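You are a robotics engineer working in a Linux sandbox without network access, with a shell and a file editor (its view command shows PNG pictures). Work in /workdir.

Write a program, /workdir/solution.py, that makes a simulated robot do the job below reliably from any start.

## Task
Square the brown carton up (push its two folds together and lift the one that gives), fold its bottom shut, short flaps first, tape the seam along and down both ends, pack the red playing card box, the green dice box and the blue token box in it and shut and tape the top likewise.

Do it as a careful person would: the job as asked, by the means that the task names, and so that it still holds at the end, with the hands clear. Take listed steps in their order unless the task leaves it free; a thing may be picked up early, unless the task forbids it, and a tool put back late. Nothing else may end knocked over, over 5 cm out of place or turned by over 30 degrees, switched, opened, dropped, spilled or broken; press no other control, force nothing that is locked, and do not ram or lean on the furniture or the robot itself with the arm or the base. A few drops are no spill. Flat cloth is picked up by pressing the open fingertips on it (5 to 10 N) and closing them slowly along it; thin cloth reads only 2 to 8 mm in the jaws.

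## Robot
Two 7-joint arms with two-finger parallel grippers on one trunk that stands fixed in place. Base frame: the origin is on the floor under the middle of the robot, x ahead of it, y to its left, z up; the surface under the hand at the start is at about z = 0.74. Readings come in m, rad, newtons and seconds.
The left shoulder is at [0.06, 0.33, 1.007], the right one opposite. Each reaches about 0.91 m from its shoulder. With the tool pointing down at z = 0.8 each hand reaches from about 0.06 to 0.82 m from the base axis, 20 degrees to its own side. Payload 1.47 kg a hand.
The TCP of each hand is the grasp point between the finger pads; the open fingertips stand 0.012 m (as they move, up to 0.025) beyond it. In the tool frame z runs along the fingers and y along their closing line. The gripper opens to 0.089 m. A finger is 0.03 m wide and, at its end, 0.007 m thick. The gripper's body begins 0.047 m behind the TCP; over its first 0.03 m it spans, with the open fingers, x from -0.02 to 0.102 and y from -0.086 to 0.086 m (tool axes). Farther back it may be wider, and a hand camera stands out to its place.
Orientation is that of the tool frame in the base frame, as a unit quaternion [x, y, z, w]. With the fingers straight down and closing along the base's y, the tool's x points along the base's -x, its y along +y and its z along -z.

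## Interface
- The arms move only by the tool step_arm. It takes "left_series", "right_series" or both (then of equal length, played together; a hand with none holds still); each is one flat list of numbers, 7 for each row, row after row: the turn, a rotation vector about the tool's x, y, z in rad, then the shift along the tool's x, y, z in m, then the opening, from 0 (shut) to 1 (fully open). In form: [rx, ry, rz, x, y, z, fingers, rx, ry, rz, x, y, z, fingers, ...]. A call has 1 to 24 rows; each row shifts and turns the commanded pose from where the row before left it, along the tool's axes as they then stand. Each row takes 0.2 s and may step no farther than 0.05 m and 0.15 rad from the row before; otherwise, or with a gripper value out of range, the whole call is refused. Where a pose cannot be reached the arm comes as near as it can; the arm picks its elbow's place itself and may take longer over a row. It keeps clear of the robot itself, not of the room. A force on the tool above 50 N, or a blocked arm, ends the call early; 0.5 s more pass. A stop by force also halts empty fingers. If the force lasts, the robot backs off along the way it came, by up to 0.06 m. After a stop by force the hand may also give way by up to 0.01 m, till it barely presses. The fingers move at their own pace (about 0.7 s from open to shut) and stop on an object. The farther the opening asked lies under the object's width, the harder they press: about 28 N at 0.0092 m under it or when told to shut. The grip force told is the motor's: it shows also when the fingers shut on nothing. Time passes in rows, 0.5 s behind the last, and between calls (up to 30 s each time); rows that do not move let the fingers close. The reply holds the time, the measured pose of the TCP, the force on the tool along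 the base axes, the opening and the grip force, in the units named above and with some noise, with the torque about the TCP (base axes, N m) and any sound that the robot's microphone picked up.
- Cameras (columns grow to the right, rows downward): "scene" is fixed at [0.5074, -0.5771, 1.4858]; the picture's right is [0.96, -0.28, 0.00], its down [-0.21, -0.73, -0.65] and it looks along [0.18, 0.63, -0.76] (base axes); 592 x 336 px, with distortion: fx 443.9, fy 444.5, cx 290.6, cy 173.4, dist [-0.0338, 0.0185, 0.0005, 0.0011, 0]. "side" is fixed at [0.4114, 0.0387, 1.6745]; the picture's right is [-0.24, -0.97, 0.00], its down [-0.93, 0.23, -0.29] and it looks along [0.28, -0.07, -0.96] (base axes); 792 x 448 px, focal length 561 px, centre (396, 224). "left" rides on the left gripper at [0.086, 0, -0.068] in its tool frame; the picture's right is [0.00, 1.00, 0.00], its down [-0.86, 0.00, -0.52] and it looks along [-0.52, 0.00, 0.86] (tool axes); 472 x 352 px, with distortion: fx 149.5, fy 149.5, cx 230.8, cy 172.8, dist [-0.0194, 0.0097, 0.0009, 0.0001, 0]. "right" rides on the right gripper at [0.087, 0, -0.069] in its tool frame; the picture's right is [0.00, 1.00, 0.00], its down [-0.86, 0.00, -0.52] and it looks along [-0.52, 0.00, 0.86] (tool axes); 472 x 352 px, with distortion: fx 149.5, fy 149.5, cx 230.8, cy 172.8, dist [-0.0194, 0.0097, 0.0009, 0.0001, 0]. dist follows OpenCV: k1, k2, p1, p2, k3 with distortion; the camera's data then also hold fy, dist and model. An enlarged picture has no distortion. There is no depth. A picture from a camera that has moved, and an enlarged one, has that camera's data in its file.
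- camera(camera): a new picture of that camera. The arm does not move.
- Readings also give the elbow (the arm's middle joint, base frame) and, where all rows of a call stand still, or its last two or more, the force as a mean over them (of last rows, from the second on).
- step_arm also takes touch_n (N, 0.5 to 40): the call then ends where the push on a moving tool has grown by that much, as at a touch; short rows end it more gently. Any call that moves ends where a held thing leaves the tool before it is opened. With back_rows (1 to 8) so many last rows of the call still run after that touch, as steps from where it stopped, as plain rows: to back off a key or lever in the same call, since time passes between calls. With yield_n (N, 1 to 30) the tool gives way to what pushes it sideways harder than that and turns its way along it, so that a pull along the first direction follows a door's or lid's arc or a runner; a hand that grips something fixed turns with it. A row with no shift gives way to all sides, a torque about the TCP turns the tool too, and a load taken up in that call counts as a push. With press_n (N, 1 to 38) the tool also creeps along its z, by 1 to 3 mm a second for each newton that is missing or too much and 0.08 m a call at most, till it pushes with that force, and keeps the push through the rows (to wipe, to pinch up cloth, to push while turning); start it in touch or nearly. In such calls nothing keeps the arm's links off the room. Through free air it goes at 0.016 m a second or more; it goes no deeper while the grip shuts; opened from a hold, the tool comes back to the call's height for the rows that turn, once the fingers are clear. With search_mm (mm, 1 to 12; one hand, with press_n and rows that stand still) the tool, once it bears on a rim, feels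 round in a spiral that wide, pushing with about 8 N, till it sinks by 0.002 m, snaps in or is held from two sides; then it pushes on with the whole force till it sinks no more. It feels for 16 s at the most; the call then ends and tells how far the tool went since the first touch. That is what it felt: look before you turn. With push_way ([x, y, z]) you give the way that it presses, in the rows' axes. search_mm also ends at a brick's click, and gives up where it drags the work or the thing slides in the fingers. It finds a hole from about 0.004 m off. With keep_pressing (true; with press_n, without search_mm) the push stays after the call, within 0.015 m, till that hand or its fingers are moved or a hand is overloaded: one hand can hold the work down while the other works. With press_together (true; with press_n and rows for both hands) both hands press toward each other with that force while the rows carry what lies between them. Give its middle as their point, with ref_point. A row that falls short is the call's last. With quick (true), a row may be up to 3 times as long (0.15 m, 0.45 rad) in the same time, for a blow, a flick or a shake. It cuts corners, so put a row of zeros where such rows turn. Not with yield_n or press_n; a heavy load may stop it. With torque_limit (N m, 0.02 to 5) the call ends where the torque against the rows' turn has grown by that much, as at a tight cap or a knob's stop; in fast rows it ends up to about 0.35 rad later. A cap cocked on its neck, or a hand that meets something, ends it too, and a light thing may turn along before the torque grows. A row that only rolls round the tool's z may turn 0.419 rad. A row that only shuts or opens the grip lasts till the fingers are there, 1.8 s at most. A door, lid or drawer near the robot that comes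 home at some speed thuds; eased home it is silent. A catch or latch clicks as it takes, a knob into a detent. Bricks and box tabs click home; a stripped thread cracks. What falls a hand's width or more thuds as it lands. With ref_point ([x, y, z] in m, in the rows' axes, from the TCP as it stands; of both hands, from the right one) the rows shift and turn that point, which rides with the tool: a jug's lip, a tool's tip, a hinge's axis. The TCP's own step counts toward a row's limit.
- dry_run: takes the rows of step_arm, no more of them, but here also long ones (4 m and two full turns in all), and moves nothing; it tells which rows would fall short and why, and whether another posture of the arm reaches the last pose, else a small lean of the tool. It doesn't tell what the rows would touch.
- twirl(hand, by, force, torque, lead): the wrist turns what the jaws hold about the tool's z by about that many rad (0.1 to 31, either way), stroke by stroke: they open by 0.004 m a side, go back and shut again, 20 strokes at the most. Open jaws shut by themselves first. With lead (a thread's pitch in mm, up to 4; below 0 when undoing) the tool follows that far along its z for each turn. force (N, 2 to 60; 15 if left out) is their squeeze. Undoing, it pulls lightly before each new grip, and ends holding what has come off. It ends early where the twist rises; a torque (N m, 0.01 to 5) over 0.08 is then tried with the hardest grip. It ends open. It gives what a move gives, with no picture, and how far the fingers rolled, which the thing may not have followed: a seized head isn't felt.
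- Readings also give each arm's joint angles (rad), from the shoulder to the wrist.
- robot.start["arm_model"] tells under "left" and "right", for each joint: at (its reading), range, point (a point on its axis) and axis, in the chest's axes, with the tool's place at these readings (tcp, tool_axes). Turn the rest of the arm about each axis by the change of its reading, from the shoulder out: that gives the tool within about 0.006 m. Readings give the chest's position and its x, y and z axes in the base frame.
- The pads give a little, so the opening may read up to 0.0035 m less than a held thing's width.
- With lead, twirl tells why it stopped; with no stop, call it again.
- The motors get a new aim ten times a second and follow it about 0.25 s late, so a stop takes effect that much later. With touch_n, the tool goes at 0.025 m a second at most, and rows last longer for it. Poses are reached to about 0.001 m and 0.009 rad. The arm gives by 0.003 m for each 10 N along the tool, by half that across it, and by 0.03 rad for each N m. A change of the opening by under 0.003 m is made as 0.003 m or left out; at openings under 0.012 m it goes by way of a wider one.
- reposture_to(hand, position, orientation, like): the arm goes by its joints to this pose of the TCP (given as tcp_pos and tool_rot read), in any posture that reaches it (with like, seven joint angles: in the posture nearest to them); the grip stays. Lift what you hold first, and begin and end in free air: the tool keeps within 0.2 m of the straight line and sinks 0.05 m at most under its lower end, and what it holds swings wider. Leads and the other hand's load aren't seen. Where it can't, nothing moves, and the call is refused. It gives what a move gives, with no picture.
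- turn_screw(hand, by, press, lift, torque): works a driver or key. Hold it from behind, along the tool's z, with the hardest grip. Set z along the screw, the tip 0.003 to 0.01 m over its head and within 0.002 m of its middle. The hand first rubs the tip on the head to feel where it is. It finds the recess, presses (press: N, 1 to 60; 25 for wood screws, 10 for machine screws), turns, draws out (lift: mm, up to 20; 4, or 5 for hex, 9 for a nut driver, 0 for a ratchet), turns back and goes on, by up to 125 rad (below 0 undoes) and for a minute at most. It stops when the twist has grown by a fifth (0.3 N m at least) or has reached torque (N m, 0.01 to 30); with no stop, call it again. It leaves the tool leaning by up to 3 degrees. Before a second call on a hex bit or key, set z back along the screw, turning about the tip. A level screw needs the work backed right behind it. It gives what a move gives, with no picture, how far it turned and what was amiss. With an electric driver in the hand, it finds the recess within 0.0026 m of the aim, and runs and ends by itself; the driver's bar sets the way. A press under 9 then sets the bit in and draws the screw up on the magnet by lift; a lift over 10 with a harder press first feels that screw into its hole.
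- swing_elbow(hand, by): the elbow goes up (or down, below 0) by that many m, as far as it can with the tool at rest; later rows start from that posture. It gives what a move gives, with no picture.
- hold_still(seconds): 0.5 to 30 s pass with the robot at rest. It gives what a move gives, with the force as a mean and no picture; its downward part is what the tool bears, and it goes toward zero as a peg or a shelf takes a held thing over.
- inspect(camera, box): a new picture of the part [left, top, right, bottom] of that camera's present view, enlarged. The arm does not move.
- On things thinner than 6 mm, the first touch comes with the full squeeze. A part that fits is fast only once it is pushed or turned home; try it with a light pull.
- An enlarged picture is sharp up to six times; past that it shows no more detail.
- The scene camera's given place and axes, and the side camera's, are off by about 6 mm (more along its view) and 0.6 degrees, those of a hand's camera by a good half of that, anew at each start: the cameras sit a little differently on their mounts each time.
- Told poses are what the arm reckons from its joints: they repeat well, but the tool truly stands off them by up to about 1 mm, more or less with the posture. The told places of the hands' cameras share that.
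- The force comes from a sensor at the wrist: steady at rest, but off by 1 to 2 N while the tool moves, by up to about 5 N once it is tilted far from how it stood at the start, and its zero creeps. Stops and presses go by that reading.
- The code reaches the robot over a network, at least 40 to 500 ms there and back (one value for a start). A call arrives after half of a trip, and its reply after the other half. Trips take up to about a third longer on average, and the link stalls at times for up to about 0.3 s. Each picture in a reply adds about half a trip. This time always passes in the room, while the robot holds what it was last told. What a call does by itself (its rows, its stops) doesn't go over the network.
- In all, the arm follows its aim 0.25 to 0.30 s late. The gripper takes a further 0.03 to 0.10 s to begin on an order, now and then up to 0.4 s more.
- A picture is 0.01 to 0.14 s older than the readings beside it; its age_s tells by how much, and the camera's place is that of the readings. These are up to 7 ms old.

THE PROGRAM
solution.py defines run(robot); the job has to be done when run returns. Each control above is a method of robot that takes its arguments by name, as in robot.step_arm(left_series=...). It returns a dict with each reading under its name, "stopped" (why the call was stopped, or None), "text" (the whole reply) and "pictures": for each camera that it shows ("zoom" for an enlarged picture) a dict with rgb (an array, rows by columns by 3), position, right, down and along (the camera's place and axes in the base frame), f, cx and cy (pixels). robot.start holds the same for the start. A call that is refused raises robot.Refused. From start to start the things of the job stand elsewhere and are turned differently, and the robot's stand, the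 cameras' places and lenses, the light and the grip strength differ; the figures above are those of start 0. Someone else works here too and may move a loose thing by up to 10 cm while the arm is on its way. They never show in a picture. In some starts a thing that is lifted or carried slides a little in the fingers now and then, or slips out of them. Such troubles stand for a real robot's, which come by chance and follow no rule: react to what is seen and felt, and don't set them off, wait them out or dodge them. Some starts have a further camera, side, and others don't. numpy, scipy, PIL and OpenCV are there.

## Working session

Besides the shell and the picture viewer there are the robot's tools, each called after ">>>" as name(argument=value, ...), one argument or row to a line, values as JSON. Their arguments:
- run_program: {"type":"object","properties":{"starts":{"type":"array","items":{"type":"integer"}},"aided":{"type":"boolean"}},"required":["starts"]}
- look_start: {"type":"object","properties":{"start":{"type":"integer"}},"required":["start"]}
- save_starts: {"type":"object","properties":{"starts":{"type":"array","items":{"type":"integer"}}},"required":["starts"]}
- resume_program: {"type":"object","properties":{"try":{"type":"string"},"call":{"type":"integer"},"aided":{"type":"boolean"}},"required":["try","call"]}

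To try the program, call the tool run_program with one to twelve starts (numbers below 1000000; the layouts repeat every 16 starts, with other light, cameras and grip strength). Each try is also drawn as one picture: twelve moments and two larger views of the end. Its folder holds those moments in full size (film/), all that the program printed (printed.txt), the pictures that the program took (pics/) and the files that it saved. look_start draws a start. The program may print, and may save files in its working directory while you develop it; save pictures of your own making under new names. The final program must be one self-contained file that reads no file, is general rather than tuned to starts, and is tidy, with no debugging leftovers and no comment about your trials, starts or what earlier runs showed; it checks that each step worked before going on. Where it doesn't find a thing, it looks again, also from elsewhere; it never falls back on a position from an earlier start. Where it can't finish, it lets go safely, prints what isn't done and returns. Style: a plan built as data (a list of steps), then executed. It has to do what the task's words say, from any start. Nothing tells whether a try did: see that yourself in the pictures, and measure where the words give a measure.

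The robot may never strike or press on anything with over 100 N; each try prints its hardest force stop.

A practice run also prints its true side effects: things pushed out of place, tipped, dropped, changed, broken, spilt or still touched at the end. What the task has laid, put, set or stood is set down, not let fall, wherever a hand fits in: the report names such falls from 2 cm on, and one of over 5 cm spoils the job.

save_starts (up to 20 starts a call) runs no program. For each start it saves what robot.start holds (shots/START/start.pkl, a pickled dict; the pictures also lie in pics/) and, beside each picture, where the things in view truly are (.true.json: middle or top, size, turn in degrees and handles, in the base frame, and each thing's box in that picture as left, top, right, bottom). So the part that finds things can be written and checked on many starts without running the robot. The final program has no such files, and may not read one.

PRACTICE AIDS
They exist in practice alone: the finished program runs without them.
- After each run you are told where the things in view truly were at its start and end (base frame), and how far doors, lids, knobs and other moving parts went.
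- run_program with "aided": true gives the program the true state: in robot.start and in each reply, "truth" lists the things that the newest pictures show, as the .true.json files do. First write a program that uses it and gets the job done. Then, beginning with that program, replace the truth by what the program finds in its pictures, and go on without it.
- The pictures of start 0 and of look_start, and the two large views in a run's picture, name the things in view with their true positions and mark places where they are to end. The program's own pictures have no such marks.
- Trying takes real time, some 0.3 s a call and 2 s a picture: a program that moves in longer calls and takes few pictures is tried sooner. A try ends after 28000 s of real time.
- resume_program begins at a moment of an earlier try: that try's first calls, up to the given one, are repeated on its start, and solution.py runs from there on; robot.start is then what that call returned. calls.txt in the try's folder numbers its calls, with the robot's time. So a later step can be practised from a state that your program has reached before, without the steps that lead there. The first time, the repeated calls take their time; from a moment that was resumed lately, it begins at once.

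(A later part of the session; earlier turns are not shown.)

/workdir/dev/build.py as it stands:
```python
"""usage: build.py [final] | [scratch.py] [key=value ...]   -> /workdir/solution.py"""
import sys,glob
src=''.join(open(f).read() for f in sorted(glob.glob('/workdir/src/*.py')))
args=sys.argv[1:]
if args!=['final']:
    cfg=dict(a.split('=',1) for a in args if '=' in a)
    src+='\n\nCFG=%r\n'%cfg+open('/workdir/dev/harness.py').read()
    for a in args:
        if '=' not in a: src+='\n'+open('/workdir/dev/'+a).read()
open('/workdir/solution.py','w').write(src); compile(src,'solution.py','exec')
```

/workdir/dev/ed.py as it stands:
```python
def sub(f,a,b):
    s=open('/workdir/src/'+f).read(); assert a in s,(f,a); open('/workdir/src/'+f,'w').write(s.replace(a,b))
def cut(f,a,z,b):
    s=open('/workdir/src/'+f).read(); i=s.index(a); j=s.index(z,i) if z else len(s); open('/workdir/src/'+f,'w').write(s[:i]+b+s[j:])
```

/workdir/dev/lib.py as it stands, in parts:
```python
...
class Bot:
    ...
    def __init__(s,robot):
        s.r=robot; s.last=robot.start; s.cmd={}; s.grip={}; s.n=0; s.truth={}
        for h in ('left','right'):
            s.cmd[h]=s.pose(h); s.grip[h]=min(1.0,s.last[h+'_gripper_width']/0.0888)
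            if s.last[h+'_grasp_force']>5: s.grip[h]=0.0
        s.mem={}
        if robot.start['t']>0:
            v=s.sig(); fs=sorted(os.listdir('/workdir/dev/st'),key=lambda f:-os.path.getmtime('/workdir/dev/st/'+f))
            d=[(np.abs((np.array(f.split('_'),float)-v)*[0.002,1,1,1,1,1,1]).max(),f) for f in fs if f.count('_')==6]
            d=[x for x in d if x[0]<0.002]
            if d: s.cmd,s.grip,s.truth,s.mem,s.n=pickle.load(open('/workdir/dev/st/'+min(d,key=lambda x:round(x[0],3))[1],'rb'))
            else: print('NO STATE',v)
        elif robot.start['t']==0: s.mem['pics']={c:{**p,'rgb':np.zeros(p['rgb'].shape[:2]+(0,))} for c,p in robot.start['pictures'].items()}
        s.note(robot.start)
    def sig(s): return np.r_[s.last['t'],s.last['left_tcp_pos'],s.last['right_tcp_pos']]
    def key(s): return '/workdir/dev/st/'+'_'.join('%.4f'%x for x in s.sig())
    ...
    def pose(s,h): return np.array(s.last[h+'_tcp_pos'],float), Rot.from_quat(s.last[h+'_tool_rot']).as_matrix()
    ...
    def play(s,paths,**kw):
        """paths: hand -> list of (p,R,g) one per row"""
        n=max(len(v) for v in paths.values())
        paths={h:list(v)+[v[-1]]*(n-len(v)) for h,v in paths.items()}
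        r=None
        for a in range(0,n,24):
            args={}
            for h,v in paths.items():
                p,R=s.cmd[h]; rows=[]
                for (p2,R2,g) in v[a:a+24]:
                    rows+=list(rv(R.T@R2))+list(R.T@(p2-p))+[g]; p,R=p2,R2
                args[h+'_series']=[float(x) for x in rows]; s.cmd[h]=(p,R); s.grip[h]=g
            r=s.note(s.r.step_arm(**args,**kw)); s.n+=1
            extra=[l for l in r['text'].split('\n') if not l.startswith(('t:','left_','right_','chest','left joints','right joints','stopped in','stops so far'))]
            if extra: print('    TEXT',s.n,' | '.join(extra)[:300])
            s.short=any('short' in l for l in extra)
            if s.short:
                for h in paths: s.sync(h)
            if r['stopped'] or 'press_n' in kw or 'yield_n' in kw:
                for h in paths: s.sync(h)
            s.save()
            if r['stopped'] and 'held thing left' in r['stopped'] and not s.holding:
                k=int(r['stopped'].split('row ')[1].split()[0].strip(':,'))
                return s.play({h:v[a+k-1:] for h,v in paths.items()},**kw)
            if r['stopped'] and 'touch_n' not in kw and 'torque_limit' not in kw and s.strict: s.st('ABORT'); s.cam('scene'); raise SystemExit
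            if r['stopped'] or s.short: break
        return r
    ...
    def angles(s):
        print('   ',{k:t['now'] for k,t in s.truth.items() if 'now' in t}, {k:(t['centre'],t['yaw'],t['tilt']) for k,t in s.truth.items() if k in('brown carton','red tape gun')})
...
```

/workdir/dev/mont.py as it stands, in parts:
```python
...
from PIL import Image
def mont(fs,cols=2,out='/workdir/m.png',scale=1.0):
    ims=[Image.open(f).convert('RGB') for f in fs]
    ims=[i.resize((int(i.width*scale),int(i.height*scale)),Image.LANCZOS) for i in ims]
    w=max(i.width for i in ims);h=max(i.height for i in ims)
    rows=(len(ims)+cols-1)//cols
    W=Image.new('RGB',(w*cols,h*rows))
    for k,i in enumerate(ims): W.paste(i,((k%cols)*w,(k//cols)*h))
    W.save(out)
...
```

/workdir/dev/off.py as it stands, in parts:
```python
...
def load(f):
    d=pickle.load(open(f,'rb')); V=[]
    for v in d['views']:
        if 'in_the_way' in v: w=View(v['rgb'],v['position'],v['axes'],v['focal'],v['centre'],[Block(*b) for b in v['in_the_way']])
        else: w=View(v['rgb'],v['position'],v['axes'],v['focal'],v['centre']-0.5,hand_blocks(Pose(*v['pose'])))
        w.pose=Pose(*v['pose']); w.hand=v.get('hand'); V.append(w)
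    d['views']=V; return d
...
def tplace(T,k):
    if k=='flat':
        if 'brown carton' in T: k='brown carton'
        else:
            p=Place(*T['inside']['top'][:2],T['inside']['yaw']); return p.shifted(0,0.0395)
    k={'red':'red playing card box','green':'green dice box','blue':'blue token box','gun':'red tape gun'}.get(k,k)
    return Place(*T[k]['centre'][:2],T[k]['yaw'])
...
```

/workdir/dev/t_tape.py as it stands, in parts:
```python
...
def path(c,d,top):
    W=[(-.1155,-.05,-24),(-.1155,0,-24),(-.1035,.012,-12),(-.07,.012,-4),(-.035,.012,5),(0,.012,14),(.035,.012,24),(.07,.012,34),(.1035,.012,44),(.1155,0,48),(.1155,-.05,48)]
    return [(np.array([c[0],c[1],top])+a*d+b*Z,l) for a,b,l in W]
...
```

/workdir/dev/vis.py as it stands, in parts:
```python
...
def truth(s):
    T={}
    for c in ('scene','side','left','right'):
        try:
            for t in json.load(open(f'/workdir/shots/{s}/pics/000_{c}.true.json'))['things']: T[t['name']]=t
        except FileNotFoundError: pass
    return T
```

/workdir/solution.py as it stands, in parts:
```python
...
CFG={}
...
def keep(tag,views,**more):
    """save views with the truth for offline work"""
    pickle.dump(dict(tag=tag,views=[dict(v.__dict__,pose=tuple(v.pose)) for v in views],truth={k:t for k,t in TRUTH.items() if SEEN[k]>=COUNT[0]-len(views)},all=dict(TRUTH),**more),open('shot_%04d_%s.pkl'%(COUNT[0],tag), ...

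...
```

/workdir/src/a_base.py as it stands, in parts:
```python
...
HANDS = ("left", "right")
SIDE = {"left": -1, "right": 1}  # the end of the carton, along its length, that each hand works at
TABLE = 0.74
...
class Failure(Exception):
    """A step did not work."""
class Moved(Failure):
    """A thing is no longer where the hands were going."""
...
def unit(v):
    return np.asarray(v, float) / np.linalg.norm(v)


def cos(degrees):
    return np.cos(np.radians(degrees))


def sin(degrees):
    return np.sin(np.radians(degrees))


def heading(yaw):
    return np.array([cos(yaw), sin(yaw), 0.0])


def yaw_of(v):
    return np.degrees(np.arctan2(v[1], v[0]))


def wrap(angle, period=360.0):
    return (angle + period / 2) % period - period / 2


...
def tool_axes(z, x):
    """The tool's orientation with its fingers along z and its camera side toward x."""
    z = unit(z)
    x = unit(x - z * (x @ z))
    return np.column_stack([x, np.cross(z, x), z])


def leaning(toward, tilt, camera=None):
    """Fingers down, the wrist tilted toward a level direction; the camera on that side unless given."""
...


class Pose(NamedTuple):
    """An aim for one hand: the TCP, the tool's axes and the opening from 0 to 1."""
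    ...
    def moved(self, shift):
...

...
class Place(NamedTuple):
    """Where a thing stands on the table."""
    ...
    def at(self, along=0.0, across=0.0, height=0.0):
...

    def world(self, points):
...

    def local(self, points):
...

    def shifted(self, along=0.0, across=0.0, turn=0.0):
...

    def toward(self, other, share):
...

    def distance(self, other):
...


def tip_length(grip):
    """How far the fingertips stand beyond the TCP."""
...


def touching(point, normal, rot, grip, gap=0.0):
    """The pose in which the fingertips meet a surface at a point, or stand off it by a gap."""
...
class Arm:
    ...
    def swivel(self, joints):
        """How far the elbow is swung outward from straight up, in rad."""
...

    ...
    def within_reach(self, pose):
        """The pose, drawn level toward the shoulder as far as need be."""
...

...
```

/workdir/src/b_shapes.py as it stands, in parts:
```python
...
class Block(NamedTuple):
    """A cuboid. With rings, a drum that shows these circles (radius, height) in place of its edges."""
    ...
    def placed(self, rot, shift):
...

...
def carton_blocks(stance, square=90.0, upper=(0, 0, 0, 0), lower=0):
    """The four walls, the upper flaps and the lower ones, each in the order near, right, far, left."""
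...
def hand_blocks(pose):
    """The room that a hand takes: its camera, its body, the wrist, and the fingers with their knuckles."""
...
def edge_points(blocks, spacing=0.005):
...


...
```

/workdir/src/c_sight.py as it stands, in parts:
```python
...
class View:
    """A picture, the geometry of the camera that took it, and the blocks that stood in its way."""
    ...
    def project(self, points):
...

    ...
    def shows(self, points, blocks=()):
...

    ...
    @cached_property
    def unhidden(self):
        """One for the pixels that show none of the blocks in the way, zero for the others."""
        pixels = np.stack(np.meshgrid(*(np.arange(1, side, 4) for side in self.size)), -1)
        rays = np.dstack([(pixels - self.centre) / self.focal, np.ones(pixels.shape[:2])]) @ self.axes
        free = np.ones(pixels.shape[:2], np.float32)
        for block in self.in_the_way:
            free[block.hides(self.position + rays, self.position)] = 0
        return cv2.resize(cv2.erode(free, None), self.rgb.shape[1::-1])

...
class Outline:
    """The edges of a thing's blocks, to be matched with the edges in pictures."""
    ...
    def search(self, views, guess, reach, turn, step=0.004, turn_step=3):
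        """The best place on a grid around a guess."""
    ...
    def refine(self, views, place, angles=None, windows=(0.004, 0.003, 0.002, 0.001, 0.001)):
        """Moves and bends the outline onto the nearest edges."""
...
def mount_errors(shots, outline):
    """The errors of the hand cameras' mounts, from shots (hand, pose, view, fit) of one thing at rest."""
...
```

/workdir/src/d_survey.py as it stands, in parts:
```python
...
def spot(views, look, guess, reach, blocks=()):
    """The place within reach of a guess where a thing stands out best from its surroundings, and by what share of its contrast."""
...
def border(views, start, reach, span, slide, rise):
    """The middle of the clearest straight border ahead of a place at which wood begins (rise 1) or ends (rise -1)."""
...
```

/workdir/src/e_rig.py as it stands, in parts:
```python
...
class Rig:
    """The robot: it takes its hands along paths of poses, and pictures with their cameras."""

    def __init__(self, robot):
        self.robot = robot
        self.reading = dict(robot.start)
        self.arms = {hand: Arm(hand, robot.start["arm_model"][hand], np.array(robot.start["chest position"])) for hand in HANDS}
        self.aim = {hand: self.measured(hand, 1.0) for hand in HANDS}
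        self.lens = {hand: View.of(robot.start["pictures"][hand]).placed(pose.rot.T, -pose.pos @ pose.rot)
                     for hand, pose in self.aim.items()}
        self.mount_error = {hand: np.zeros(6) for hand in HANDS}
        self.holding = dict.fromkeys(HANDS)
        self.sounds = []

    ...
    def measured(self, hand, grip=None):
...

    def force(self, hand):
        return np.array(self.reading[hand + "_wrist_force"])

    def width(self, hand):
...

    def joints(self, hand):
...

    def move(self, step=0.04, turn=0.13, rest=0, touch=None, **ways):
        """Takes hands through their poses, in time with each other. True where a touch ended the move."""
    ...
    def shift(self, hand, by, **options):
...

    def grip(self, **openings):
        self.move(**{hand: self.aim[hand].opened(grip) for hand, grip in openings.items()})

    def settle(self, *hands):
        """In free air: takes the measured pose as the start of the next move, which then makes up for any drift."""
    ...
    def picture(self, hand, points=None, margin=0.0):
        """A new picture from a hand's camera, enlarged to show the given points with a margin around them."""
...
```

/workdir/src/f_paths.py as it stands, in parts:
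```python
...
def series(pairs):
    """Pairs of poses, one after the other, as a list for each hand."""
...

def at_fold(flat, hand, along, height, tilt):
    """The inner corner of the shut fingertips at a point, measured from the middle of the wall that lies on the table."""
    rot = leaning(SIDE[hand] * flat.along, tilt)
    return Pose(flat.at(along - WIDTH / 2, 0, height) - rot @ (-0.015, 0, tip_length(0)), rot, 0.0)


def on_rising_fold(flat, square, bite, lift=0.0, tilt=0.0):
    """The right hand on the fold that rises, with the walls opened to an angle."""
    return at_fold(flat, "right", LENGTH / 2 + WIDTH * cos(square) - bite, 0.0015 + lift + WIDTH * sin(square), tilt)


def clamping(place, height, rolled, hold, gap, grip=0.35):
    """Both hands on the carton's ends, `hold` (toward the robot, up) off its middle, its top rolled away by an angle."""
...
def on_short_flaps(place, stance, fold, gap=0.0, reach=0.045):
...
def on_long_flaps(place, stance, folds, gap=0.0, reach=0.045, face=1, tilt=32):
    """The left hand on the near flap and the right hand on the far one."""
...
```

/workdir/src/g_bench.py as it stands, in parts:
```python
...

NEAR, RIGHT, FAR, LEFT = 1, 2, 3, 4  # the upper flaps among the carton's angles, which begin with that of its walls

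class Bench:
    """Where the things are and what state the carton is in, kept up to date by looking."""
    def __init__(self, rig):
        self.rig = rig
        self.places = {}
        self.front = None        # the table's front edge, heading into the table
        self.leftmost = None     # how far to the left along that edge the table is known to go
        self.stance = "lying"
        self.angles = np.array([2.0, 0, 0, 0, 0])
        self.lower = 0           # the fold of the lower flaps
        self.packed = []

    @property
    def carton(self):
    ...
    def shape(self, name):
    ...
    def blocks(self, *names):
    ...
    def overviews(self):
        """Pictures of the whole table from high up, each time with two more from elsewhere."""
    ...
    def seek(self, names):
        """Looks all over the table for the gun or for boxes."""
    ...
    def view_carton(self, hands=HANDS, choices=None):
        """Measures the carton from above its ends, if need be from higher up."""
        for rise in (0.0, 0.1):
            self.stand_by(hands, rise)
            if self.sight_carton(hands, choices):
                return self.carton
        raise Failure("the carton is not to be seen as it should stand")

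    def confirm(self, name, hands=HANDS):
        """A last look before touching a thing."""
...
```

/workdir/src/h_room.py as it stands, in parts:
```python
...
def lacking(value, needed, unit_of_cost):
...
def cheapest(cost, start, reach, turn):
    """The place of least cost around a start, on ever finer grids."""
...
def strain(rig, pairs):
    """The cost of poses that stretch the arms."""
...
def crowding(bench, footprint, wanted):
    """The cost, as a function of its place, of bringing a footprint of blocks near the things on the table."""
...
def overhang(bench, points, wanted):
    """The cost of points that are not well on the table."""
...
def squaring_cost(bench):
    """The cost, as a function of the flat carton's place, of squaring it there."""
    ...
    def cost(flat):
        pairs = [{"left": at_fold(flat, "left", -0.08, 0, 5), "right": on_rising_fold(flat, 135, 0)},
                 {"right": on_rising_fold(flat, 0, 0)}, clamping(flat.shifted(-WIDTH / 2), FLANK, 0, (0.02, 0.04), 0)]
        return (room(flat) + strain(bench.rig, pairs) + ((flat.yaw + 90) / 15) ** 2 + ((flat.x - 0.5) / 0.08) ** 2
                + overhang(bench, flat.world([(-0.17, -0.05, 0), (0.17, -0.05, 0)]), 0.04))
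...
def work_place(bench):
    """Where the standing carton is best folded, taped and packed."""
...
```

```bash
cd /workdir; python - <<'E'
import json,glob
print({(t['foot_top_z'][0]) for f in glob.glob('/workdir/shots/*/pics/*.true.json') for t in (lambda d:d if isinstance(d,list) else d.get('things'))(json.load(open(f))) if 'box' in t['name'] and 'foot_top_z' in t})
E
cd dev; python - <<'E'
from ed import *
sub('f_paths.py','''def at_fold(flat, hand, along, height, tilt):
    """The inner corner of the shut fingertips at a point, measured from the middle of the wall that lies on the table."""
    rot = leaning(SIDE[hand] * flat.along, tilt)
    return Pose(flat.at(along - WIDTH / 2, 0, height) - rot @ (-0.015, 0, tip_length(0)), rot, 0.0)


def on_rising_fold(flat, square, bite, lift=0.0, tilt=0.0):
    """The right hand on the fold that rises, with the walls opened to an angle."""
    return at_fold(flat, "right", LENGTH / 2 + WIDTH * cos(square) - bite, 0.0015 + lift + WIDTH * sin(square), tilt)
''','''def on_flat(rig, flat, spots, gap):
    """Shut fingertips on the flat carton's walls, each hand leaning toward its shoulder."""
    points = {hand: flat.at(along, 0, np.interp(along, (-0.17, -0.03), (0.007, 0.012))) for hand, along in zip(HANDS, spots)}
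    return {hand: touching(point, Z, leaning(unit((rig.arms[hand].shoulder - point) * (1, 1, 0)), 18, -SIDE[hand] * Y), 0.0, gap)
            for hand, point in points.items()}


def at_fold(base, hand, along, height, tilt):
    """The inner corner of the shut fingertips at a point, measured from the middle of the wall that lies on the table."""
    rot = leaning(SIDE[hand] * base.along, tilt)
    return Pose(base.at(along, 0, height) - rot @ (-0.015, 0, tip_length(0)), rot, 0.0)


def on_folds(base, square, gap):
    """The left hand behind the fold that stays and the right hand on the one that rises, with the walls opened to an angle."""
    tilt = np.interp(square, (45, 90), (5, 27))
    rise = max(WIDTH * sin(square) + np.interp(square, (30, 90, 120), (0.0015, -0.0015, 0.0015)), 0.006)
    return {"left": at_fold(base, "left", -LENGTH / 2 - 1.2 * gap, 0.033 * sin(tilt) - 0.0008, tilt),
            "right": at_fold(base, "right", LENGTH / 2 + WIDTH * cos(square) + 0.9 * gap, rise, np.interp(square, (22, 75), (8, 0)))}
''')
sub('h_room.py','''        pairs = [{"left": at_fold(flat, "left", -0.08, 0, 5), "right": on_rising_fold(flat, 135, 0)},
                 {"right": on_rising_fold(flat, 0, 0)}, clamping(flat.shifted(-WIDTH / 2), FLANK, 0, (0.02, 0.04), 0)]
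''','''        base = flat.shifted(-WIDTH / 2)
        pairs = [on_folds(base, 0, -0.017), {"right": on_folds(base, 135, 0)["right"]}, clamping(base, FLANK, 0, (0.02, 0.04), 0)]
''')
open('/workdir/src/h_room.py','a').write('''

def sliding_route(bench, goal):
    """Places that take the flat carton toward a goal, round the other things, as far as one stroke can turn it."""
    room, start = crowding(bench, [Block(np.zeros(3), (0.172, 0.117, 0.06))], 0.025), bench.carton
    reach = min(1.0, 45 / max(abs(wrap(goal.yaw - start.yaw)), 1))

    def detour(direct):
        return cheapest(lambda place: room(place) + (place.distance(direct) / 0.04) ** 2
                        + overhang(bench, place.world([(-0.07, 0, 0), (0.07, 0, 0)]), 0.04), direct, 0.09, 0)
    return [start] + [goal if share == 1 else detour(start.toward(goal, share)) for share in np.linspace(0, reach, 6)[1:]]


def sliding_spots(bench, route):
    """Where along the flat carton the left and the right hand best press to take it along a route."""
    def cost(spots):
        pairs = [on_flat(bench.rig, place, spots, 0) for place in route]
        apart = []
        for pair, (hand, other) in itertools.product(pairs, (HANDS, HANDS[::-1])):
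            arm = Place(*pair[hand].pos[:2], yaw_of(pair[hand].pos - bench.rig.arms[hand].shoulder))
            ahead, aside, _ = arm.local(pair[other].pos)
            apart.append(max(ahead, SIDE[hand] * aside))
        return (strain(bench.rig, pairs) + lacking(apart, 0.15, 0.01) + lacking(np.ptp(spots), 0.22, 0.02) + (sum(spots) / 0.1) ** 2
                + overhang(bench, [place.at(along) for place in route for along in spots], 0.03))
    return min(itertools.permutations(np.linspace(-0.15, 0.15, 11), 2), key=cost)
''')
sub('e_rig.py','''        self.holding = dict.fromkeys(HANDS)
''','''        self.zero = {hand: np.zeros(3) for hand in HANDS}
        self.holding = dict.fromkeys(HANDS)
''')
sub('e_rig.py','''        return np.array(self.reading[hand + "_wrist_force"])
''','''        return self.reading[hand + "_wrist_force"] - self.zero[hand]

    def tare(self, *hands):
        self.zero.update({hand: np.array(self.reading[hand + "_wrist_force"]) for hand in hands})
''')
sub('e_rig.py','''    def grip(self, **openings):''','''    def bear(self, poses_at, gap, force, give, deepest):
        """Narrows a gap until the hands in `poses_at(gap)` push with a force; `give` is in m per N. Returns that gap."""
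        outward = {hand: unit(pose.pos - poses_at(0)[hand].pos) for hand, pose in poses_at(0.01).items()}
        for _ in range(8):
            self.move(step=0.004, rest=2, **poses_at(gap))
            missing = force - np.mean([self.force(hand) @ way for hand, way in outward.items()])
            if abs(missing) < 1.5:
                return gap
            if gap <= deepest:
                break
            gap = max(gap - np.clip(missing * give, -0.006, 0.006), deepest)
        raise Failure("the hands do not meet what they should press on")

    def grip(self, **openings):''')
sub('g_bench.py','NEAR, RIGHT, FAR, LEFT = 1, 2, 3, 4  # the upper flaps among the carton\'s angles, which begin with that of its walls','WALLS, NEAR, RIGHT, FAR, LEFT = range(5)  # the carton\'s angles: between its walls, and the folds of its upper flaps')
E
cat > /workdir/src/i_flat.py <<'E'


# ---------------------------------------------------------------------------- steps: from flat to square

def find_carton(bench):
    """Finds the flat carton. Three views of it from each hand then tell how the cameras sit on their mounts."""
    rig, shots = bench.rig, []
    coarse, fine = (Outline(lambda: bench.shape("carton"), spacing=spacing) for spacing in (0.012, 0.008))
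    for views in bench.overviews():
        place, contrast = spot(views, LOOKS["carton"], Place(0.55, -0.2, 0), 0.35)
        fit = coarse.refine(views, coarse.search(views, place, 0.04, 180, 0.008, 4))
        if contrast > 0.15 and fit.support > 0.35:
            break
    else:
        raise Failure("the carton is not to be seen")
    flat = bench.places["carton"] = fit.place._replace(yaw=wrap(fit.place.yaw + 90) - 90)
    for turn, height in ((125, 0.32), (85, 0.2), (40, 0.32)):
        poses = {}
        for hand, arm in rig.arms.items():
            pos = np.array([min(flat.x, 0.55), flat.y - 0.13 * SIDE[hand], TABLE + height])
            poses[hand] = arm.within_reach(Pose(pos, tool_axes(-Z, heading(yaw_of(pos - arm.shoulder) - SIDE[hand] * turn)), 1.0))
        rig.move(**poses)
        for hand in HANDS:
            view = rig.picture(hand, edge_points(bench.blocks("carton"), 0.03), 0.02)
            shots.append((hand, rig.measured(hand), view, fine.refine([view], coarse.search([view], flat, 0.02, 6))))
    if any(fit.support < 0.4 or fit.place.distance(flat) > 0.016 for *_, fit in shots):
        raise Moved("the views of the carton do not agree")
    rig.mount_error = mount_errors(shots, fine)


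def find_the_rest(bench):
    views = bench.seek(["gun", *BOXES])
    bench.front = border(views, Place(0.2, -0.25, 0), 0.4, 0.7, 0, 1)[0]
    bench.places["leaflet"] = border(views, bench.front.shifted(0.28), 0.35, 0.42, 0.35, -1)[0]
    bench.leftmost = max(bench.front.local(bench.places[name].at())[1] for name in BOXES)


def make_room(bench):
    """Slides the flat carton under two fingertips to where both hands have room and reach to square it."""
    rig, cost = bench.rig, squaring_cost(bench)
    goal = cheapest(cost, Place(0.5, -0.25, -90), 0.18, 24)
    for _ in range(6):
        flat = bench.view_carton()
        if cost(flat) < cost(goal) + 3 or flat.distance(goal) < 0.006 and abs(flat.yaw - goal.yaw) < 3:
            return
        route = sliding_route(bench, goal)
        spots = sliding_spots(bench, route)
        rig.move(**on_flat(rig, flat, spots, 0.12))
        bench.confirm("carton")
        rig.move(rest=2, **on_flat(rig, flat, spots, 0.008))
        rig.tare(*HANDS)
        gap = rig.bear(lambda gap: on_flat(rig, flat, spots, gap), -0.002, 6, 0.0004, -0.007)
        rig.move(step=0.012, **series([on_flat(rig, place, spots, gap) for place in route]))
    raise Failure("the carton does not follow the hands")


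def square(bench):
    """Opens the walls, bends them well past square and lets them come back slowly."""
    rig, any_angle = bench.rig, {WALLS: np.arange(2, 120, 3)}
    place = bench.view_carton(choices=any_angle if bench.attempt else None)
    start = np.clip(bench.angles[WALLS], 2, 90)
    base = place.shifted(-WIDTH / 2 * cos(bench.angles[WALLS]))
    ready = on_folds(base, start, 0.009)
    rig.move(**{hand: pose.moved(0.09 * Z) for hand, pose in ready.items()})
    rig.settle(*HANDS)
    bench.confirm("carton")
    rig.move(step=0.012, rest=2, **ready)
    rig.tare(*HANDS)
    if start < 12:
        break_folds(rig, base)
    rig.move(step=0.008, turn=0.05, **series([on_folds(base, angle, -0.0035) for angle in np.linspace(max(start, 30), 90, 7)]))
    rig.shift("right", -0.002 * Z)
    rig.move(step=0.02, left=[at_fold(base, "left", along, height, 27) for along, height in ((-0.11, 0.016), (-0.17, 0.1), (-0.24, 0.2))])
    sweep = [*range(95, 141, 5), *range(135, 89, -5)]
    rig.move(step=0.008, rest=2, right=[on_folds(base, angle, -0.002)["right"] for angle in sweep])
    rig.shift("right", 0.012 * Z, step=0.002)
    bench.places["carton"], bench.angles[WALLS] = base, 90
    bench.view_carton(choices=any_angle)
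    if abs(bench.angles[WALLS] - 90) > 7 + 2 * bench.attempt:
        raise Failure("the walls are not square")


def break_folds(rig, base):
    """Pushes the two folds together, harder each time, and lifts the right one until the walls have opened to 30 degrees."""
    lifting = [on_folds(base, angle, gap) for angle, gap in ((9, -0.014), (15, -0.009), (22, -0.005), (30, -0.004))]
    rig.bear(lambda gap: on_folds(base, 0, gap), -0.006, 8, 0.0007, -0.014)
    rig.move(step=0.003, **on_folds(base, 8, -0.007))
    for force in (29, 36, 42):
        rig.bear(lambda gap: on_folds(base, 8, gap), -0.0007 * force, force, 0.0007, -0.04)
        rig.move(step=0.008, **series(lifting))
        if np.linalg.norm(rig.force("right") - rig.force("left")) < 20:
            return
        rig.move(step=0.008, **series(lifting[::-1]))
    rig.move(step=0.004, **series([on_folds(base, 0, -0.007), on_folds(base, 0, 0.009)]))
    raise Failure("the folds do not give")
E
cat > /workdir/src/j_fold.py <<'E'


# ---------------------------------------------------------------------------- steps: rolling and folding

def roll(bench, stance):
    """Clamps the carton between both hands and rolls it a quarter turn away from the robot, onto the work place."""
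    rig, start = bench.rig, bench.view_carton()
    goal, low, high = work_place(bench), MIDDLE[bench.stance], MIDDLE[stance]
    hold = (0.02, 0.04) if bench.stance == "lying" else (0.04, 0.02)
    carry = 0.06 if start.distance(goal) > 0.03 else 0.012

    def hands(share, lift, gap, grip=0.35):
        height = low * cos(90 * share) + high * sin(90 * share) + lift
        return clamping(start.toward(goal, share), height, 90 * share, hold, gap, grip)

    rig.move(**hands(0, 0.08, 0.05))
    rig.settle(*HANDS)
    bench.confirm("carton")
    rig.move(step=0.025, rest=2, **hands(0, 0, 0.015))
    rig.tare(*HANDS)
    gap = rig.bear(lambda gap: hands(0, 0, gap), -0.004, 8, 0.0005, -0.012)
    rig.move(step=0.02, **series([hands(share, carry, gap) for share in np.linspace(0, 1, 13)] + [hands(1, 0.012, gap)]))
    rig.move(step=0.004, rest=1, **hands(1, 0, gap))
    rig.move(step=0.004, **hands(1, 0, 0.004, 0.45))
    rig.move(step=0.02, **series([hands(1, 0, 0.025), hands(1, 0.1, 0.06)]))
    if stance == "lying":
        bench.lower, bench.angles[NEAR:] = 90, 0
    bench.places["carton"], bench.stance = goal, stance
    bench.view_carton(choices={WALLS: np.arange(75, 106, 3)})


def fold_short_flaps(bench):
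    """Bends both short flaps far in, so that they spring back to level."""
    rig, place = bench.rig, bench.view_carton()

    def hands(fold, gap=0.0, reach=0.045):
        return on_short_flaps(place, bench.stance, fold, gap, reach)

    rig.move(**series([hands(0, 0.02, 0.1), hands(0, 0.012)]))
    rig.move(step=0.012, rest=1, **series([hands(fold) for fold in np.linspace(0, 165, 16)]))
    rig.move(step=0.012, **series([hands(fold) for fold in range(155, 79, -15)] + [hands(70, 0.05)]))
    bench.angles[[RIGHT, LEFT]] = 90
    bench.view_carton(choices=dict.fromkeys((RIGHT, LEFT), np.arange(0, 120, 5)))
    if bench.angles[[RIGHT, LEFT]].min() < 76:
        raise Failure("a short flap has sprung back too far")


def fold_long_flaps(bench):
    """Folds both long flaps down; they spring back half way."""
    rig, place = bench.rig, bench.view_carton()

    def hands(fold, gap=0.0, reach=0.045):
        return on_long_flaps(place, bench.stance, fold, gap, reach)

    start = bench.angles[[NEAR, FAR]]
    rig.move(**series([hands(start, 0.02, 0.11), hands(start, 0.012)]))
    rig.move(step=0.01, rest=1, **series([hands(folds) for folds in np.linspace(start, 90, 13)]))
    rig.move(step=0.012, **series([hands(fold) for fold in range(80, 29, -10)] + [hands(30, 0.02, 0.1)]))
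    bench.angles[[NEAR, FAR]] = 42
    bench.view_carton(choices=dict.fromkeys((NEAR, FAR), np.arange(-40, 91, 4)))
    if bench.angles[[NEAR, FAR]].min() < 25:
        raise Failure("a long flap is not folded")
E
cat > /workdir/src/z_plan.py <<'E'


# ---------------------------------------------------------------------------- the plan

class Step(NamedTuple):
    title: str
    action: object
    arguments: tuple = ()


PLAN = [
    Step("find the carton", find_carton),
    Step("find the tape gun, the boxes and the free room", find_the_rest),
    Step("slide the carton clear", make_room),
    Step("square the carton", square),
    Step("stand it bottom up", roll, ("on flaps",)),
    Step("fold the bottom's short flaps", fold_short_flaps),
    Step("fold the bottom's long flaps", fold_long_flaps),
]
ATTEMPTS = 4


def let_go(bench):
    bench.rig.rise(0.3)


def perform(bench, step):
    """Tries a step a few times, each time from what is then to be seen. True if it worked."""
    for bench.attempt in range(ATTEMPTS):
        try:
            step.action(bench, *step.arguments)
            return True
        except Failure as trouble:
            print(f"{step.title}: {trouble}")
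            let_go(bench)
    return False


def run(robot):
    bench = Bench(Rig(robot))
    for index, step in enumerate(PLAN):
        if not perform(bench, step):
            print("Not done: " + "; ".join(step.title for step in PLAN[index:]))
            return
    print("The carton is packed and taped.")
E
cat > /workdir/dev/harness.py <<'E'
import pickle, os, sys, time, glob, traceback
np.set_printoptions(precision=4, suppress=True, linewidth=170)
TRUTH={}; SEEN={}; COUNT=[0]; VIEWS=[]; BENCH=[None]; LOG=open('log.txt','w'); BRIEF=[]
def log(*a): print(COUNT[0],*a,file=LOG); LOG.flush()
def _note(r):
    for t in r.get('truth') or []:
        k=t['name'].replace('brown carton ',''); TRUTH[k]=t; SEEN[k]=COUNT[0]
_call=Rig.call
def _where():
    fs=[f for f in traceback.extract_stack() if f.name not in('_where','_call2','play','move','call','<module>','shift','grip','run','perform','<lambda>','<listcomp>','_picture2','picture','wrapped') and f.filename==_call.__code__.co_filename]
    return '>'.join(f.name for f in fs[:3])+':%d'%(fs[0].lineno if fs else 0)
def _call2(s,name,**a):
    try: r=_call(s,name,**a)
    except s.robot.Refused as e: log('REFUSED',name,str(e)[:200]); COUNT[0]+=int(CFG.get('refcount',0)); raise
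    COUNT[0]+=1; _note(r)
    if name!='inspect':
        extra=[l for l in r['text'].split('\n') if not l.startswith(('t:','left_','right_','chest','left joints','right joints','stops so far'))]
        hs=[h for h in HANDS if h+'_series' in a or a.get('hand')==h]
        log('t%.0f'%r['t'],_where(),*['%s F%s w%.1f e%.1f sw%.0f q%s'%(h[0].upper(),np.round(s.force(h),1),1e3*s.width(h),1e3*np.linalg.norm(s.measured(h).pos-s.aim[h].pos),np.degrees(s.arms[h].swivel(s.joints(h))),np.round(s.joints(h)[4:],1)) for h in hs],('TEXT '+' | '.join(extra)[:260]) if extra else '')
    return r
Rig.call=_call2
_picture=Rig.picture
def _picture2(s,hand,*a,**k):
    v=_picture(s,hand,*a,**k); v.pose=s.measured(hand); v.hand=hand; VIEWS.append(v); del VIEWS[:-8]; return v
Rig.picture=_picture2
def plain(o):
    if isinstance(o,(Pose,Place,Block,Fit)): return ('@',type(o).__name__,[plain(x) for x in o])
    if isinstance(o,(Rig,Bench,Arm,View)): return ('@@',type(o).__name__,{k:plain(v) for k,v in o.__dict__.items() if k not in('robot','tones','unhidden')})
    if isinstance(o,dict): return {k:plain(v) for k,v in o.items() if k not in('pictures','truth')}
    if isinstance(o,list): return [plain(v) for v in o]
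    return o
def rich(o):
    if isinstance(o,tuple) and len(o)==3 and isinstance(o[0],str) and o[0]=='@': return globals()[o[1]](*[rich(x) for x in o[2]])
    if isinstance(o,tuple) and len(o)==3 and isinstance(o[0],str) and o[0]=='@@':
        x=object.__new__(globals()[o[1]]); x.__dict__.update(rich(o[2])); return x
    if isinstance(o,dict): return {k:rich(v) for k,v in o.items()}
    if isinstance(o,list): return [rich(v) for v in o]
    return o
def fresh(n=2): return {k:t for k,t in TRUTH.items() if SEEN[k]>COUNT[0]-n}
def keep(tag,views,**more):
    b=BENCH[0]
    pickle.dump(plain(dict(tag=tag,views=list(views),truth=fresh(len(views)),T=fresh(len(views)),bench={k:v for k,v in b.__dict__.items() if k!='rig'},**more)),open('shot_%04d_%s.pkl'%(COUNT[0],tag),'wb'))
exec(open('/workdir/dev/truth.py').read())
_fit=Bench.fit_carton
def _fit2(s,views,reach,turn,choices):
    t=time.process_time(); f=_fit(s,views,reach,turn,choices); keep('carton',views,args=[reach,turn,choices],fit=f)
    log('FIT',s.stance,'n%d'%len(views),'at',np.round(f.place,3),'sup %.2f'%f.support,dict(zip(choices,np.round(f.angles).astype(int).tolist())),carton_error(fresh(len(views)),s,f),'%.1fs'%(time.process_time()-t)); return f
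Bench.fit_carton=_fit2
_sight=Bench.sight
def _sight2(s,name,*a,**k):
    r=_sight(s,name,*a,**k); keep(name,VIEWS[-1:]); T=fresh(1).get(NAMES[name])
    log('SIGHT',name,r,np.round(s.places[name],3),'err',err(s.places[name],Place(*T['centre'][:2],T['yaw']),360 if name=='gun' else 180) if T else '?'); return r
Bench.sight=_sight2
def _sig(r): return np.r_[r['t']/100,r['left_tcp_pos'],r['right_tcp_pos']]
def run(robot):
    first=0; t0=time.time()
    if robot.start['t']>0.5:
        fs=glob.glob('/workdir/dev/st/*.st'); f=min(fs,key=lambda f:(round(np.linalg.norm(np.array(os.path.basename(f)[:-3].split('_'),float)-_sig(robot.start)),3),-os.path.getmtime(f)))
        bench,first,COUNT[0],tr=pickle.load(open(f,'rb')); bench=rich(bench); bench.rig.robot=robot; bench.rig.reading.update(robot.start); TRUTH.update(tr); SEEN.update(dict.fromkeys(tr,-9))
        log('resumed',os.path.basename(f),_sig(robot.start))
        for o,n in((bench,Bench(None)),):
            for k,v in n.__dict__.items(): o.__dict__.setdefault(k,v)
    else: bench=Bench(Rig(robot))
    BENCH[0]=bench; _note(robot.start)
    globals()['ATTEMPTS']=int(CFG.get('tries',ATTEMPTS))
    try:
        for i in range(first,len(PLAN)+1):
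            pickle.dump((plain(bench),i,COUNT[0],TRUTH),open('/workdir/dev/st/'+'_'.join('%.4f'%x for x in _sig(bench.rig.reading))+'.st','wb'))
            BRIEF.append('%d@%d'%(i,COUNT[0]))
            if i>=int(CFG.get('stop',len(PLAN))): break
            log('=====',i,PLAN[i].title)
            if not perform(bench,PLAN[i]): print('GAVE UP',i,PLAN[i].title); break
        if 'after' in globals(): after(bench)
    except Exception: print(traceback.format_exc()[-900:])
    print(' '.join(BRIEF),'t %.0f real %.0f'%(bench.rig.reading['t'],time.time()-t0))
E
cat > /workdir/dev/truth.py <<'E'
NAMES={'red':'red playing card box','green':'green dice box','blue':'blue token box','gun':'red tape gun'}
def err(a,b,per=360): return '%.1f %.1f %.1f'%(1e3*(a.x-b.x),1e3*(a.y-b.y),wrap(a.yaw-b.yaw,per))
def carton_truth(T):
    """centre, axes (u, v, h toward the top) and wall angle"""
    th=T['left wall']['now'] if 'left wall' in T else T['right wall']['now'] if 'right wall' in T else 180-T['back wall']['now'] if 'back wall' in T else None
    if th is None: return None
    W=carton_blocks('upright',th)[:4]; A=[];B=[]
    for w,k,blk in zip(('front','right','back','left'),('brown carton','right wall','back wall','left wall'),W):
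        c=blk.centre*(1,1,0)
        if k in T: A.append(c); B.append(T[k]['centre'])
        for e,s in(('top',-1),('bottom',1)):
            if f'{w} {e} flap' in T: A.append(c+s*blk.half[2]*Z); B.append(T[f'{w} {e} flap']['pivot'])
    if len(A)<4: return None
    A=np.array(A);B=np.array(B); r=Rotation.align_vectors(B-B.mean(0),A-A.mean(0))[0].as_matrix()
    return B.mean(0)-r@A.mean(0),r,th
def carton_error(T,bench,f):
    c=carton_truth(T)
    if c is None: return ''
    c,r,th=c; e='bottom' if bench.lower==0 else 'top'; order=('front','right','back','left') if e=='bottom' else ('back','right','front','left')
    return 'ERR %s z %.1f | walls %.0f flaps %s'%(err(f.place,Place(c[0],c[1],yaw_of(r[:,0]))),1e3*(c[2]-TABLE-MIDDLE[bench.stance]),th,[round(T[f'{w} {e} flap']['now']) if f'{w} {e} flap' in T else None for w in order])
E
cd /workdir/dev; python - <<'E'
from ed import *
sub('g_bench.py','''        self.packed = []
''','''        self.packed = []
        self.attempt = 0         # how often the present step has been tried before
''')
E
rm -f /workdir/dev/st/*; cd /workdir; python dev/build.py tries=1 && echo ok
```

```text
{0.74}
ok
```

>>> run_program(
  starts=[9],
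  aided=true,
)

```text
start 9: the program ran to its end; ended at 79 s after 41 calls; force stops 0; side effects: none; picture: runs/040_start9/film.png
truly, at the start (base frame, m): brown carton middle [0.554, -0.09, 0.742], turned -97.0 degrees; red playing card box middle [0.437, 0.085, 0.75], turned 177.0 degrees; brown carton inside top [0.515, -0.085, 0.813], turned -97.0 degrees; green dice box middle [0.586, 0.078, 0.758], turned -167.0 degrees; blue token box middle [0.704, 0.138, 0.756], turned 75.0 degrees; brown carton back wall middle [0.536, -0.229, 0.751], turned to 178.0 degrees (shut 90.0, open 0.0); brown carton back bottom flap middle [0.455, -0.219, 0.751], turned to 0.0 degrees (shut 90.0, open 0.0); brown carton back top flap middle [0.616, -0.24, 0.751], turned to 0.0 degrees (shut 90.0, open 0.0); brown carton right top flap middle [0.609, -0.269, 0.744], turned to -0.0 degrees (shut 90.0, open 0.0); brown carton left wall middle [0.558, -0.06, 0.748], turned to 2.0 degrees (shut 90.0, open 0.0); brown carton front bottom flap middle [0.473, -0.08, 0.742], turned to 0.0 degrees (shut 90.0, open 0.0); brown carton front top flap middle [0.635, -0.101, 0.742], turned to 0.0 degrees (shut 90.0, open 0.0); brown carton left bottom flap middle [0.481, -0.05, 0.748], turned to 0.0 degrees (shut 90.0, open 0.0); brown carton left top flap middle [0.635, -0.07, 0.748], turned to 0.0 degrees (shut 90.0, open 0.0); red tape gun middle [0.72, -0.455, 0.769], turned -10.0 degrees; valve spool middle [0.561, -0.615, 0.764], turned -87.0 degrees
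truly, at the end (base frame, m): brown carton middle [0.554, -0.09, 0.742], turned -97.0 degrees; red playing card box middle [0.437, 0.085, 0.75], turned 177.0 degrees; brown carton inside top [0.515, -0.085, 0.813], turned -97.0 degrees; green dice box middle [0.586, 0.078, 0.758], turned -167.0 degrees; blue token box middle [0.704, 0.138, 0.756], turned 75.0 degrees; brown carton left bottom flap middle [0.481, -0.05, 0.748], turned to 0.0 degrees (shut 90.0, open 0.0); brown carton front bottom flap middle [0.473, -0.08, 0.742], turned to 0.0 degrees (shut 90.0, open 0.0); valve spool middle [0.564, -0.667, 0.764], turned -87.0 degrees; valve spool middle [0.561, -0.615, 0.764], turned -87.0 degrees; brown carton left wall middle [0.558, -0.06, 0.748], turned to 2.0 degrees (shut 90.0, open 0.0); brown carton back bottom flap middle [0.455, -0.219, 0.751], turned to 0.0 degrees (shut 90.0, open 0.0); brown carton back wall middle [0.536, -0.229, 0.751], turned to 178.0 degrees (shut 90.0, open 0.0); drip grate middle [0.521, -0.838, 0.747], turned -87.0 degrees; white washer middle [0.646, -0.662, 0.758], turned 93.0 degrees; white washer middle [0.643, -0.61, 0.758], turned 93.0 degrees; brown carton left top flap middle [0.635, -0.07, 0.748], turned to 0.0 degrees (shut 90.0, open 0.0)
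truly, parts that move: brown carton back wall turns from 90 (shut) to 0 (open) degrees: 178 at the start, 178 to 178 on the way, 178 at the end; brown carton back bottom flap turns from 90 (shut) to 0 (open) degrees: 0 at the start, 0 to 0 on the way, 0 at the end; brown carton back top flap turns from 90 (shut) to 0 (open) degrees: 0 at the start, 0 to 0 on the way, 0 at the end; brown carton right top flap turns from 90 (shut) to 0 (open) degrees: -0 at the start, -0 to -0 on the way, -0 at the end; brown carton left wall turns from 90 (shut) to 0 (open) degrees: 2 at the start, 2 to 2 on the way, 2 at the end; brown carton front bottom flap turns from 90 (shut) to 0 (open) degrees: 0 at the start, 0 to 0 on the way, 0 at the end; brown carton front top flap turns from 90 (shut) to 0 (open) degrees: 0 at the start, 0 to 0 on the way, 0 at the end; brown carton left bottom flap turns from 90 (shut) to 0 (open) degrees: 0 at the start, 0 to 0 on the way, 0 at the end
find the tape gun, the boxes and the free room: not found: gun
GAVE UP 1 find the tape gun, the boxes and the free room
0@0 1@16 t 66 real 152
```

```bash
cd /workdir; cat runs/040_start9/log.txt | cut -c1-230; ls runs/040_start9 | head -30; cat runs/040_start9/calls.txt | head -20 | cut -c1-100
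cat > dev/off.py <<'E'
"""offline helpers: from off import *"""
import glob,pickle,time,sys
exec(''.join(open(f).read() for f in sorted(glob.glob('/workdir/src/*.py'))))
exec(open('/workdir/dev/truth.py').read())
_h=open('/workdir/dev/harness.py').read(); exec(_h[_h.index('def rich'):_h.index('def fresh')])
np.set_printoptions(precision=4, suppress=True, linewidth=170)
def load(f):
    d=rich(pickle.load(open(f,'rb')))
    if 'bench' in d:
        b=Bench(None); b.__dict__.update(d['bench']); d['bench']=b; return d
    V=[]
    for v in d['views']:
        w=View(v['rgb'],v['position'],v['axes'],v['focal'],v['centre']-0.5,hand_blocks(Pose(*v['pose']))[1:])
        w.pose=Pose(*v['pose']); w.hand=v.get('hand'); V.append(w)
    d['views']=V; return d
def shots(pat): return sorted(glob.glob('/workdir/runs/'+pat+'.pkl'))
def tplace(T,k):
    if k=='flat':
        if 'brown carton' in T: k='brown carton'
        else:
            p=Place(*T['inside']['top'][:2],T['inside']['yaw']); return p.shifted(0,0.0395)
    k=NAMES.get(k,k)
    return Place(*T[k]['centre'][:2],T[k]['yaw'])
def draw(view,o=None,place=None,angles=None,k=1,col=(0,255,255)):
    im=cv2.resize(np.ascontiguousarray(view.rgb[...,::-1]).astype(np.uint8),None,fx=k,fy=k,interpolation=cv2.INTER_CUBIC)
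    if o is not None:
        B,P,_=o.placed(place,o.angles if angles is None else angles)
        for p in view.project(P[view.shows(P,B)]): cv2.circle(im,tuple(int(x) for x in np.round(((p+0.5)*k-0.5)*16)),16,col,-1,cv2.LINE_AA,4)
    return im
def mont(ims,cols=2,out='/workdir/m.png'):
    h=max(i.shape[0] for i in ims); w=max(i.shape[1] for i in ims); R=(len(ims)+cols-1)//cols; M=np.zeros((h*R,w*cols,3),np.uint8)
    for n,i in enumerate(ims): M[n//cols*h:n//cols*h+i.shape[0],n%cols*w:n%cols*w+i.shape[1]]=i
    cv2.imwrite(out,M)
def show_fit(d,k=1,fit=None):
    b=d['bench']; f=fit or d['fit']; a=b.angles.copy(); a[list(d['args'][2])]=f.angles
    o=Outline(lambda:carton_blocks(b.stance,a[0],a[1:],b.lower))
    return [draw(v,o,f.place,k=k) for v in d['views']]
cv2.setNumThreads(1)
E
cd dev; python - <<'E'
from off import *
ims=[]
for f in shots('040*/shot*gun'):
    d=load(f); ims.append(draw(d['views'][0],Outline(gun_blocks,spacing=.005),d['bench'].places['gun']))
mont(ims,3)
E
```

```text
0 ===== 0 find the carton
1 t1 find_carton>overviews>rise:1087 L F[ 0.1  0.1 -0.5] w88.8 e0.5 sw21 q[-0.3  1.5 -2.5] R F[ 0.5 -0.4 -0.2] w88.8 e0.5 sw52 q[-0.7  1.7 -2.4] 
2 t6 find_carton>overviews>reposture:1087 R F[ 0.   0.  -0.1] w88.8 e329.4 sw10 q[-0.1  1.5  1.2] 
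3 t7 find_carton>overviews:1087 R F[ 0.1  0.1 -0.2] w88.8 e0.2 sw10 q[-0.1  1.5  1.2] 
4 t13 find_carton>overviews>reposture:1087 L F[ 0.2 -0.2  0. ] w88.8 e147.5 sw12 q[-0.2  1.5  2.3] 
5 t14 find_carton>overviews:1087 L F[ 0.2  0.  -0.1] w88.8 e0.3 sw12 q[-0.2  1.5  2.3] 
8 t19 find_carton:1100 L F[ 0.  -0.5 -0.1] w88.8 e1.3 sw34 q[-0.5  1.6  2.4] R F[0.3 0.  0.1] w88.8 e1.3 sw-2 q[0.  1.4 2.2] 
11 t22 find_carton:1100 L F[-0.2 -0.1 -0.2] w88.8 e0.6 sw37 q[-0.6  1.3  1.8] R F[ 0.4  0.1 -0.1] w88.8 e1.6 sw-6 q[0.1 1.  1.4] 
14 t24 find_carton:1100 L F[-0.3 -0.2 -0.6] w88.8 e1.2 sw45 q[-0.7  1.7  1. ] R F[0.5 0.2 0.1] w88.8 e1.2 sw-2 q[0.  1.4 0.7] 
16 ===== 1 find the tape gun, the boxes and the free room
17 t26 find_the_rest>seek>overviews:1110 L F[0.2 0.3 0. ] w88.8 e1.5 sw45 q[-0.7  1.7  1. ] R F[ 0.4  0.1 -0.4] w88.8 e1.6 sw-2 q[0.  1.5 0.7] 
18 t28 find_the_rest>seek>overviews:1110 R F[0.4 0.1 0.4] w88.8 e269.2 sw11 q[-0.1  1.5  1.2] 
19 t29 find_the_rest>seek>overviews:1110 R F[0.4 0.2 0. ] w88.8 e1.4 sw11 q[-0.1  1.5  1.2] 
20 t31 find_the_rest>seek>overviews:1110 L F[-0.1 -0.2 -0.5] w88.8 e90.0 sw14 q[-0.2  1.5  2.3] 
21 t32 find_the_rest>seek>overviews:1110 L F[-0.3  0.  -0.2] w88.8 e0.6 sw14 q[-0.2  1.5  2.3] 
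24 SIGHT gun False [ 0.726 -0.454  0.   ] err ?
25 SIGHT red True [ 0.436  0.085 -2.646] err -0.5 -0.2 0.4
26 SIGHT green True [ 0.585  0.078 12.934] err -0.6 -0.1 -0.1
27 SIGHT blue True [ 0.702  0.138 75.039] err -1.5 0.1 0.0
28 t45 find_the_rest>seek>overviews:1110 R F[ 0.2  0.1 -0.3] w88.8 e193.7 sw18 q[-0.2  1.6  1.6] 
29 t46 find_the_rest>seek>overviews:1110 R F[ 0.2  0.2 -0.2] w88.8 e0.1 sw18 q[-0.2  1.6  1.6] 
30 t48 find_the_rest>seek>overviews:1110 L F[-0.2  0.  -0.2] w88.8 e134.0 sw14 q[-0.2  1.6  2.1] 
31 t49 find_the_rest>seek>overviews:1110 L F[-0.4 -0.1 -0.3] w88.8 e1.0 sw14 q[-0.2  1.6  2.1] 
34 SIGHT gun False [  0.722  -0.454 350.   ] err 2.0 1.0 0.0
35 t61 find_the_rest>seek>overviews:1110 R F[ 0.2  0.3 -0.2] w88.8 e322.4 sw13 q[-0.2  1.5  0.9] 
36 t62 find_the_rest>seek>overviews:1110 R F[ 0.   0.2 -0.2] w88.8 e0.1 sw13 q[-0.2  1.5  0.9] 
37 t64 find_the_rest>seek>overviews:1110 L F[-0.5  0.2 -0.2] w88.8 e253.6 sw14 q[-0.2  1.6  2.6] 
38 t66 find_the_rest>seek>overviews:1110 L F[ 0.   0.  -0.2] w88.8 e2.4 sw14 q[-0.2  1.6  2.6] 
41 SIGHT gun False [  0.722  -0.454 350.   ] err ?
calls.txt
film
film.png
log.txt
pics
printed.txt
shot_0024_gun.pkl
shot_0025_red.pkl
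shot_0026_green.pkl
shot_0027_blue.pkl
shot_0034_gun.pkl
shot_0041_gun.pkl
solution.py
1 1.3 s step_arm
2 6.2 s reposture_to
3 7.1 s step_arm
4 13.4 s reposture_to
5 14.3 s step_arm
6 14.4 s inspect
7 14.6 s inspect
8 18.8 s step_arm
9 18.9 s inspect
10 19.4 s inspect
11 21.5 s step_arm
12 21.6 s inspect
13 22.0 s inspect
14 24.3 s step_arm
15 24.4 s inspect
16 24.8 s inspect
17 26.3 s step_arm
18 27.9 s reposture_to
19 28.8 s step_arm
20 31.1 s reposture_to
```

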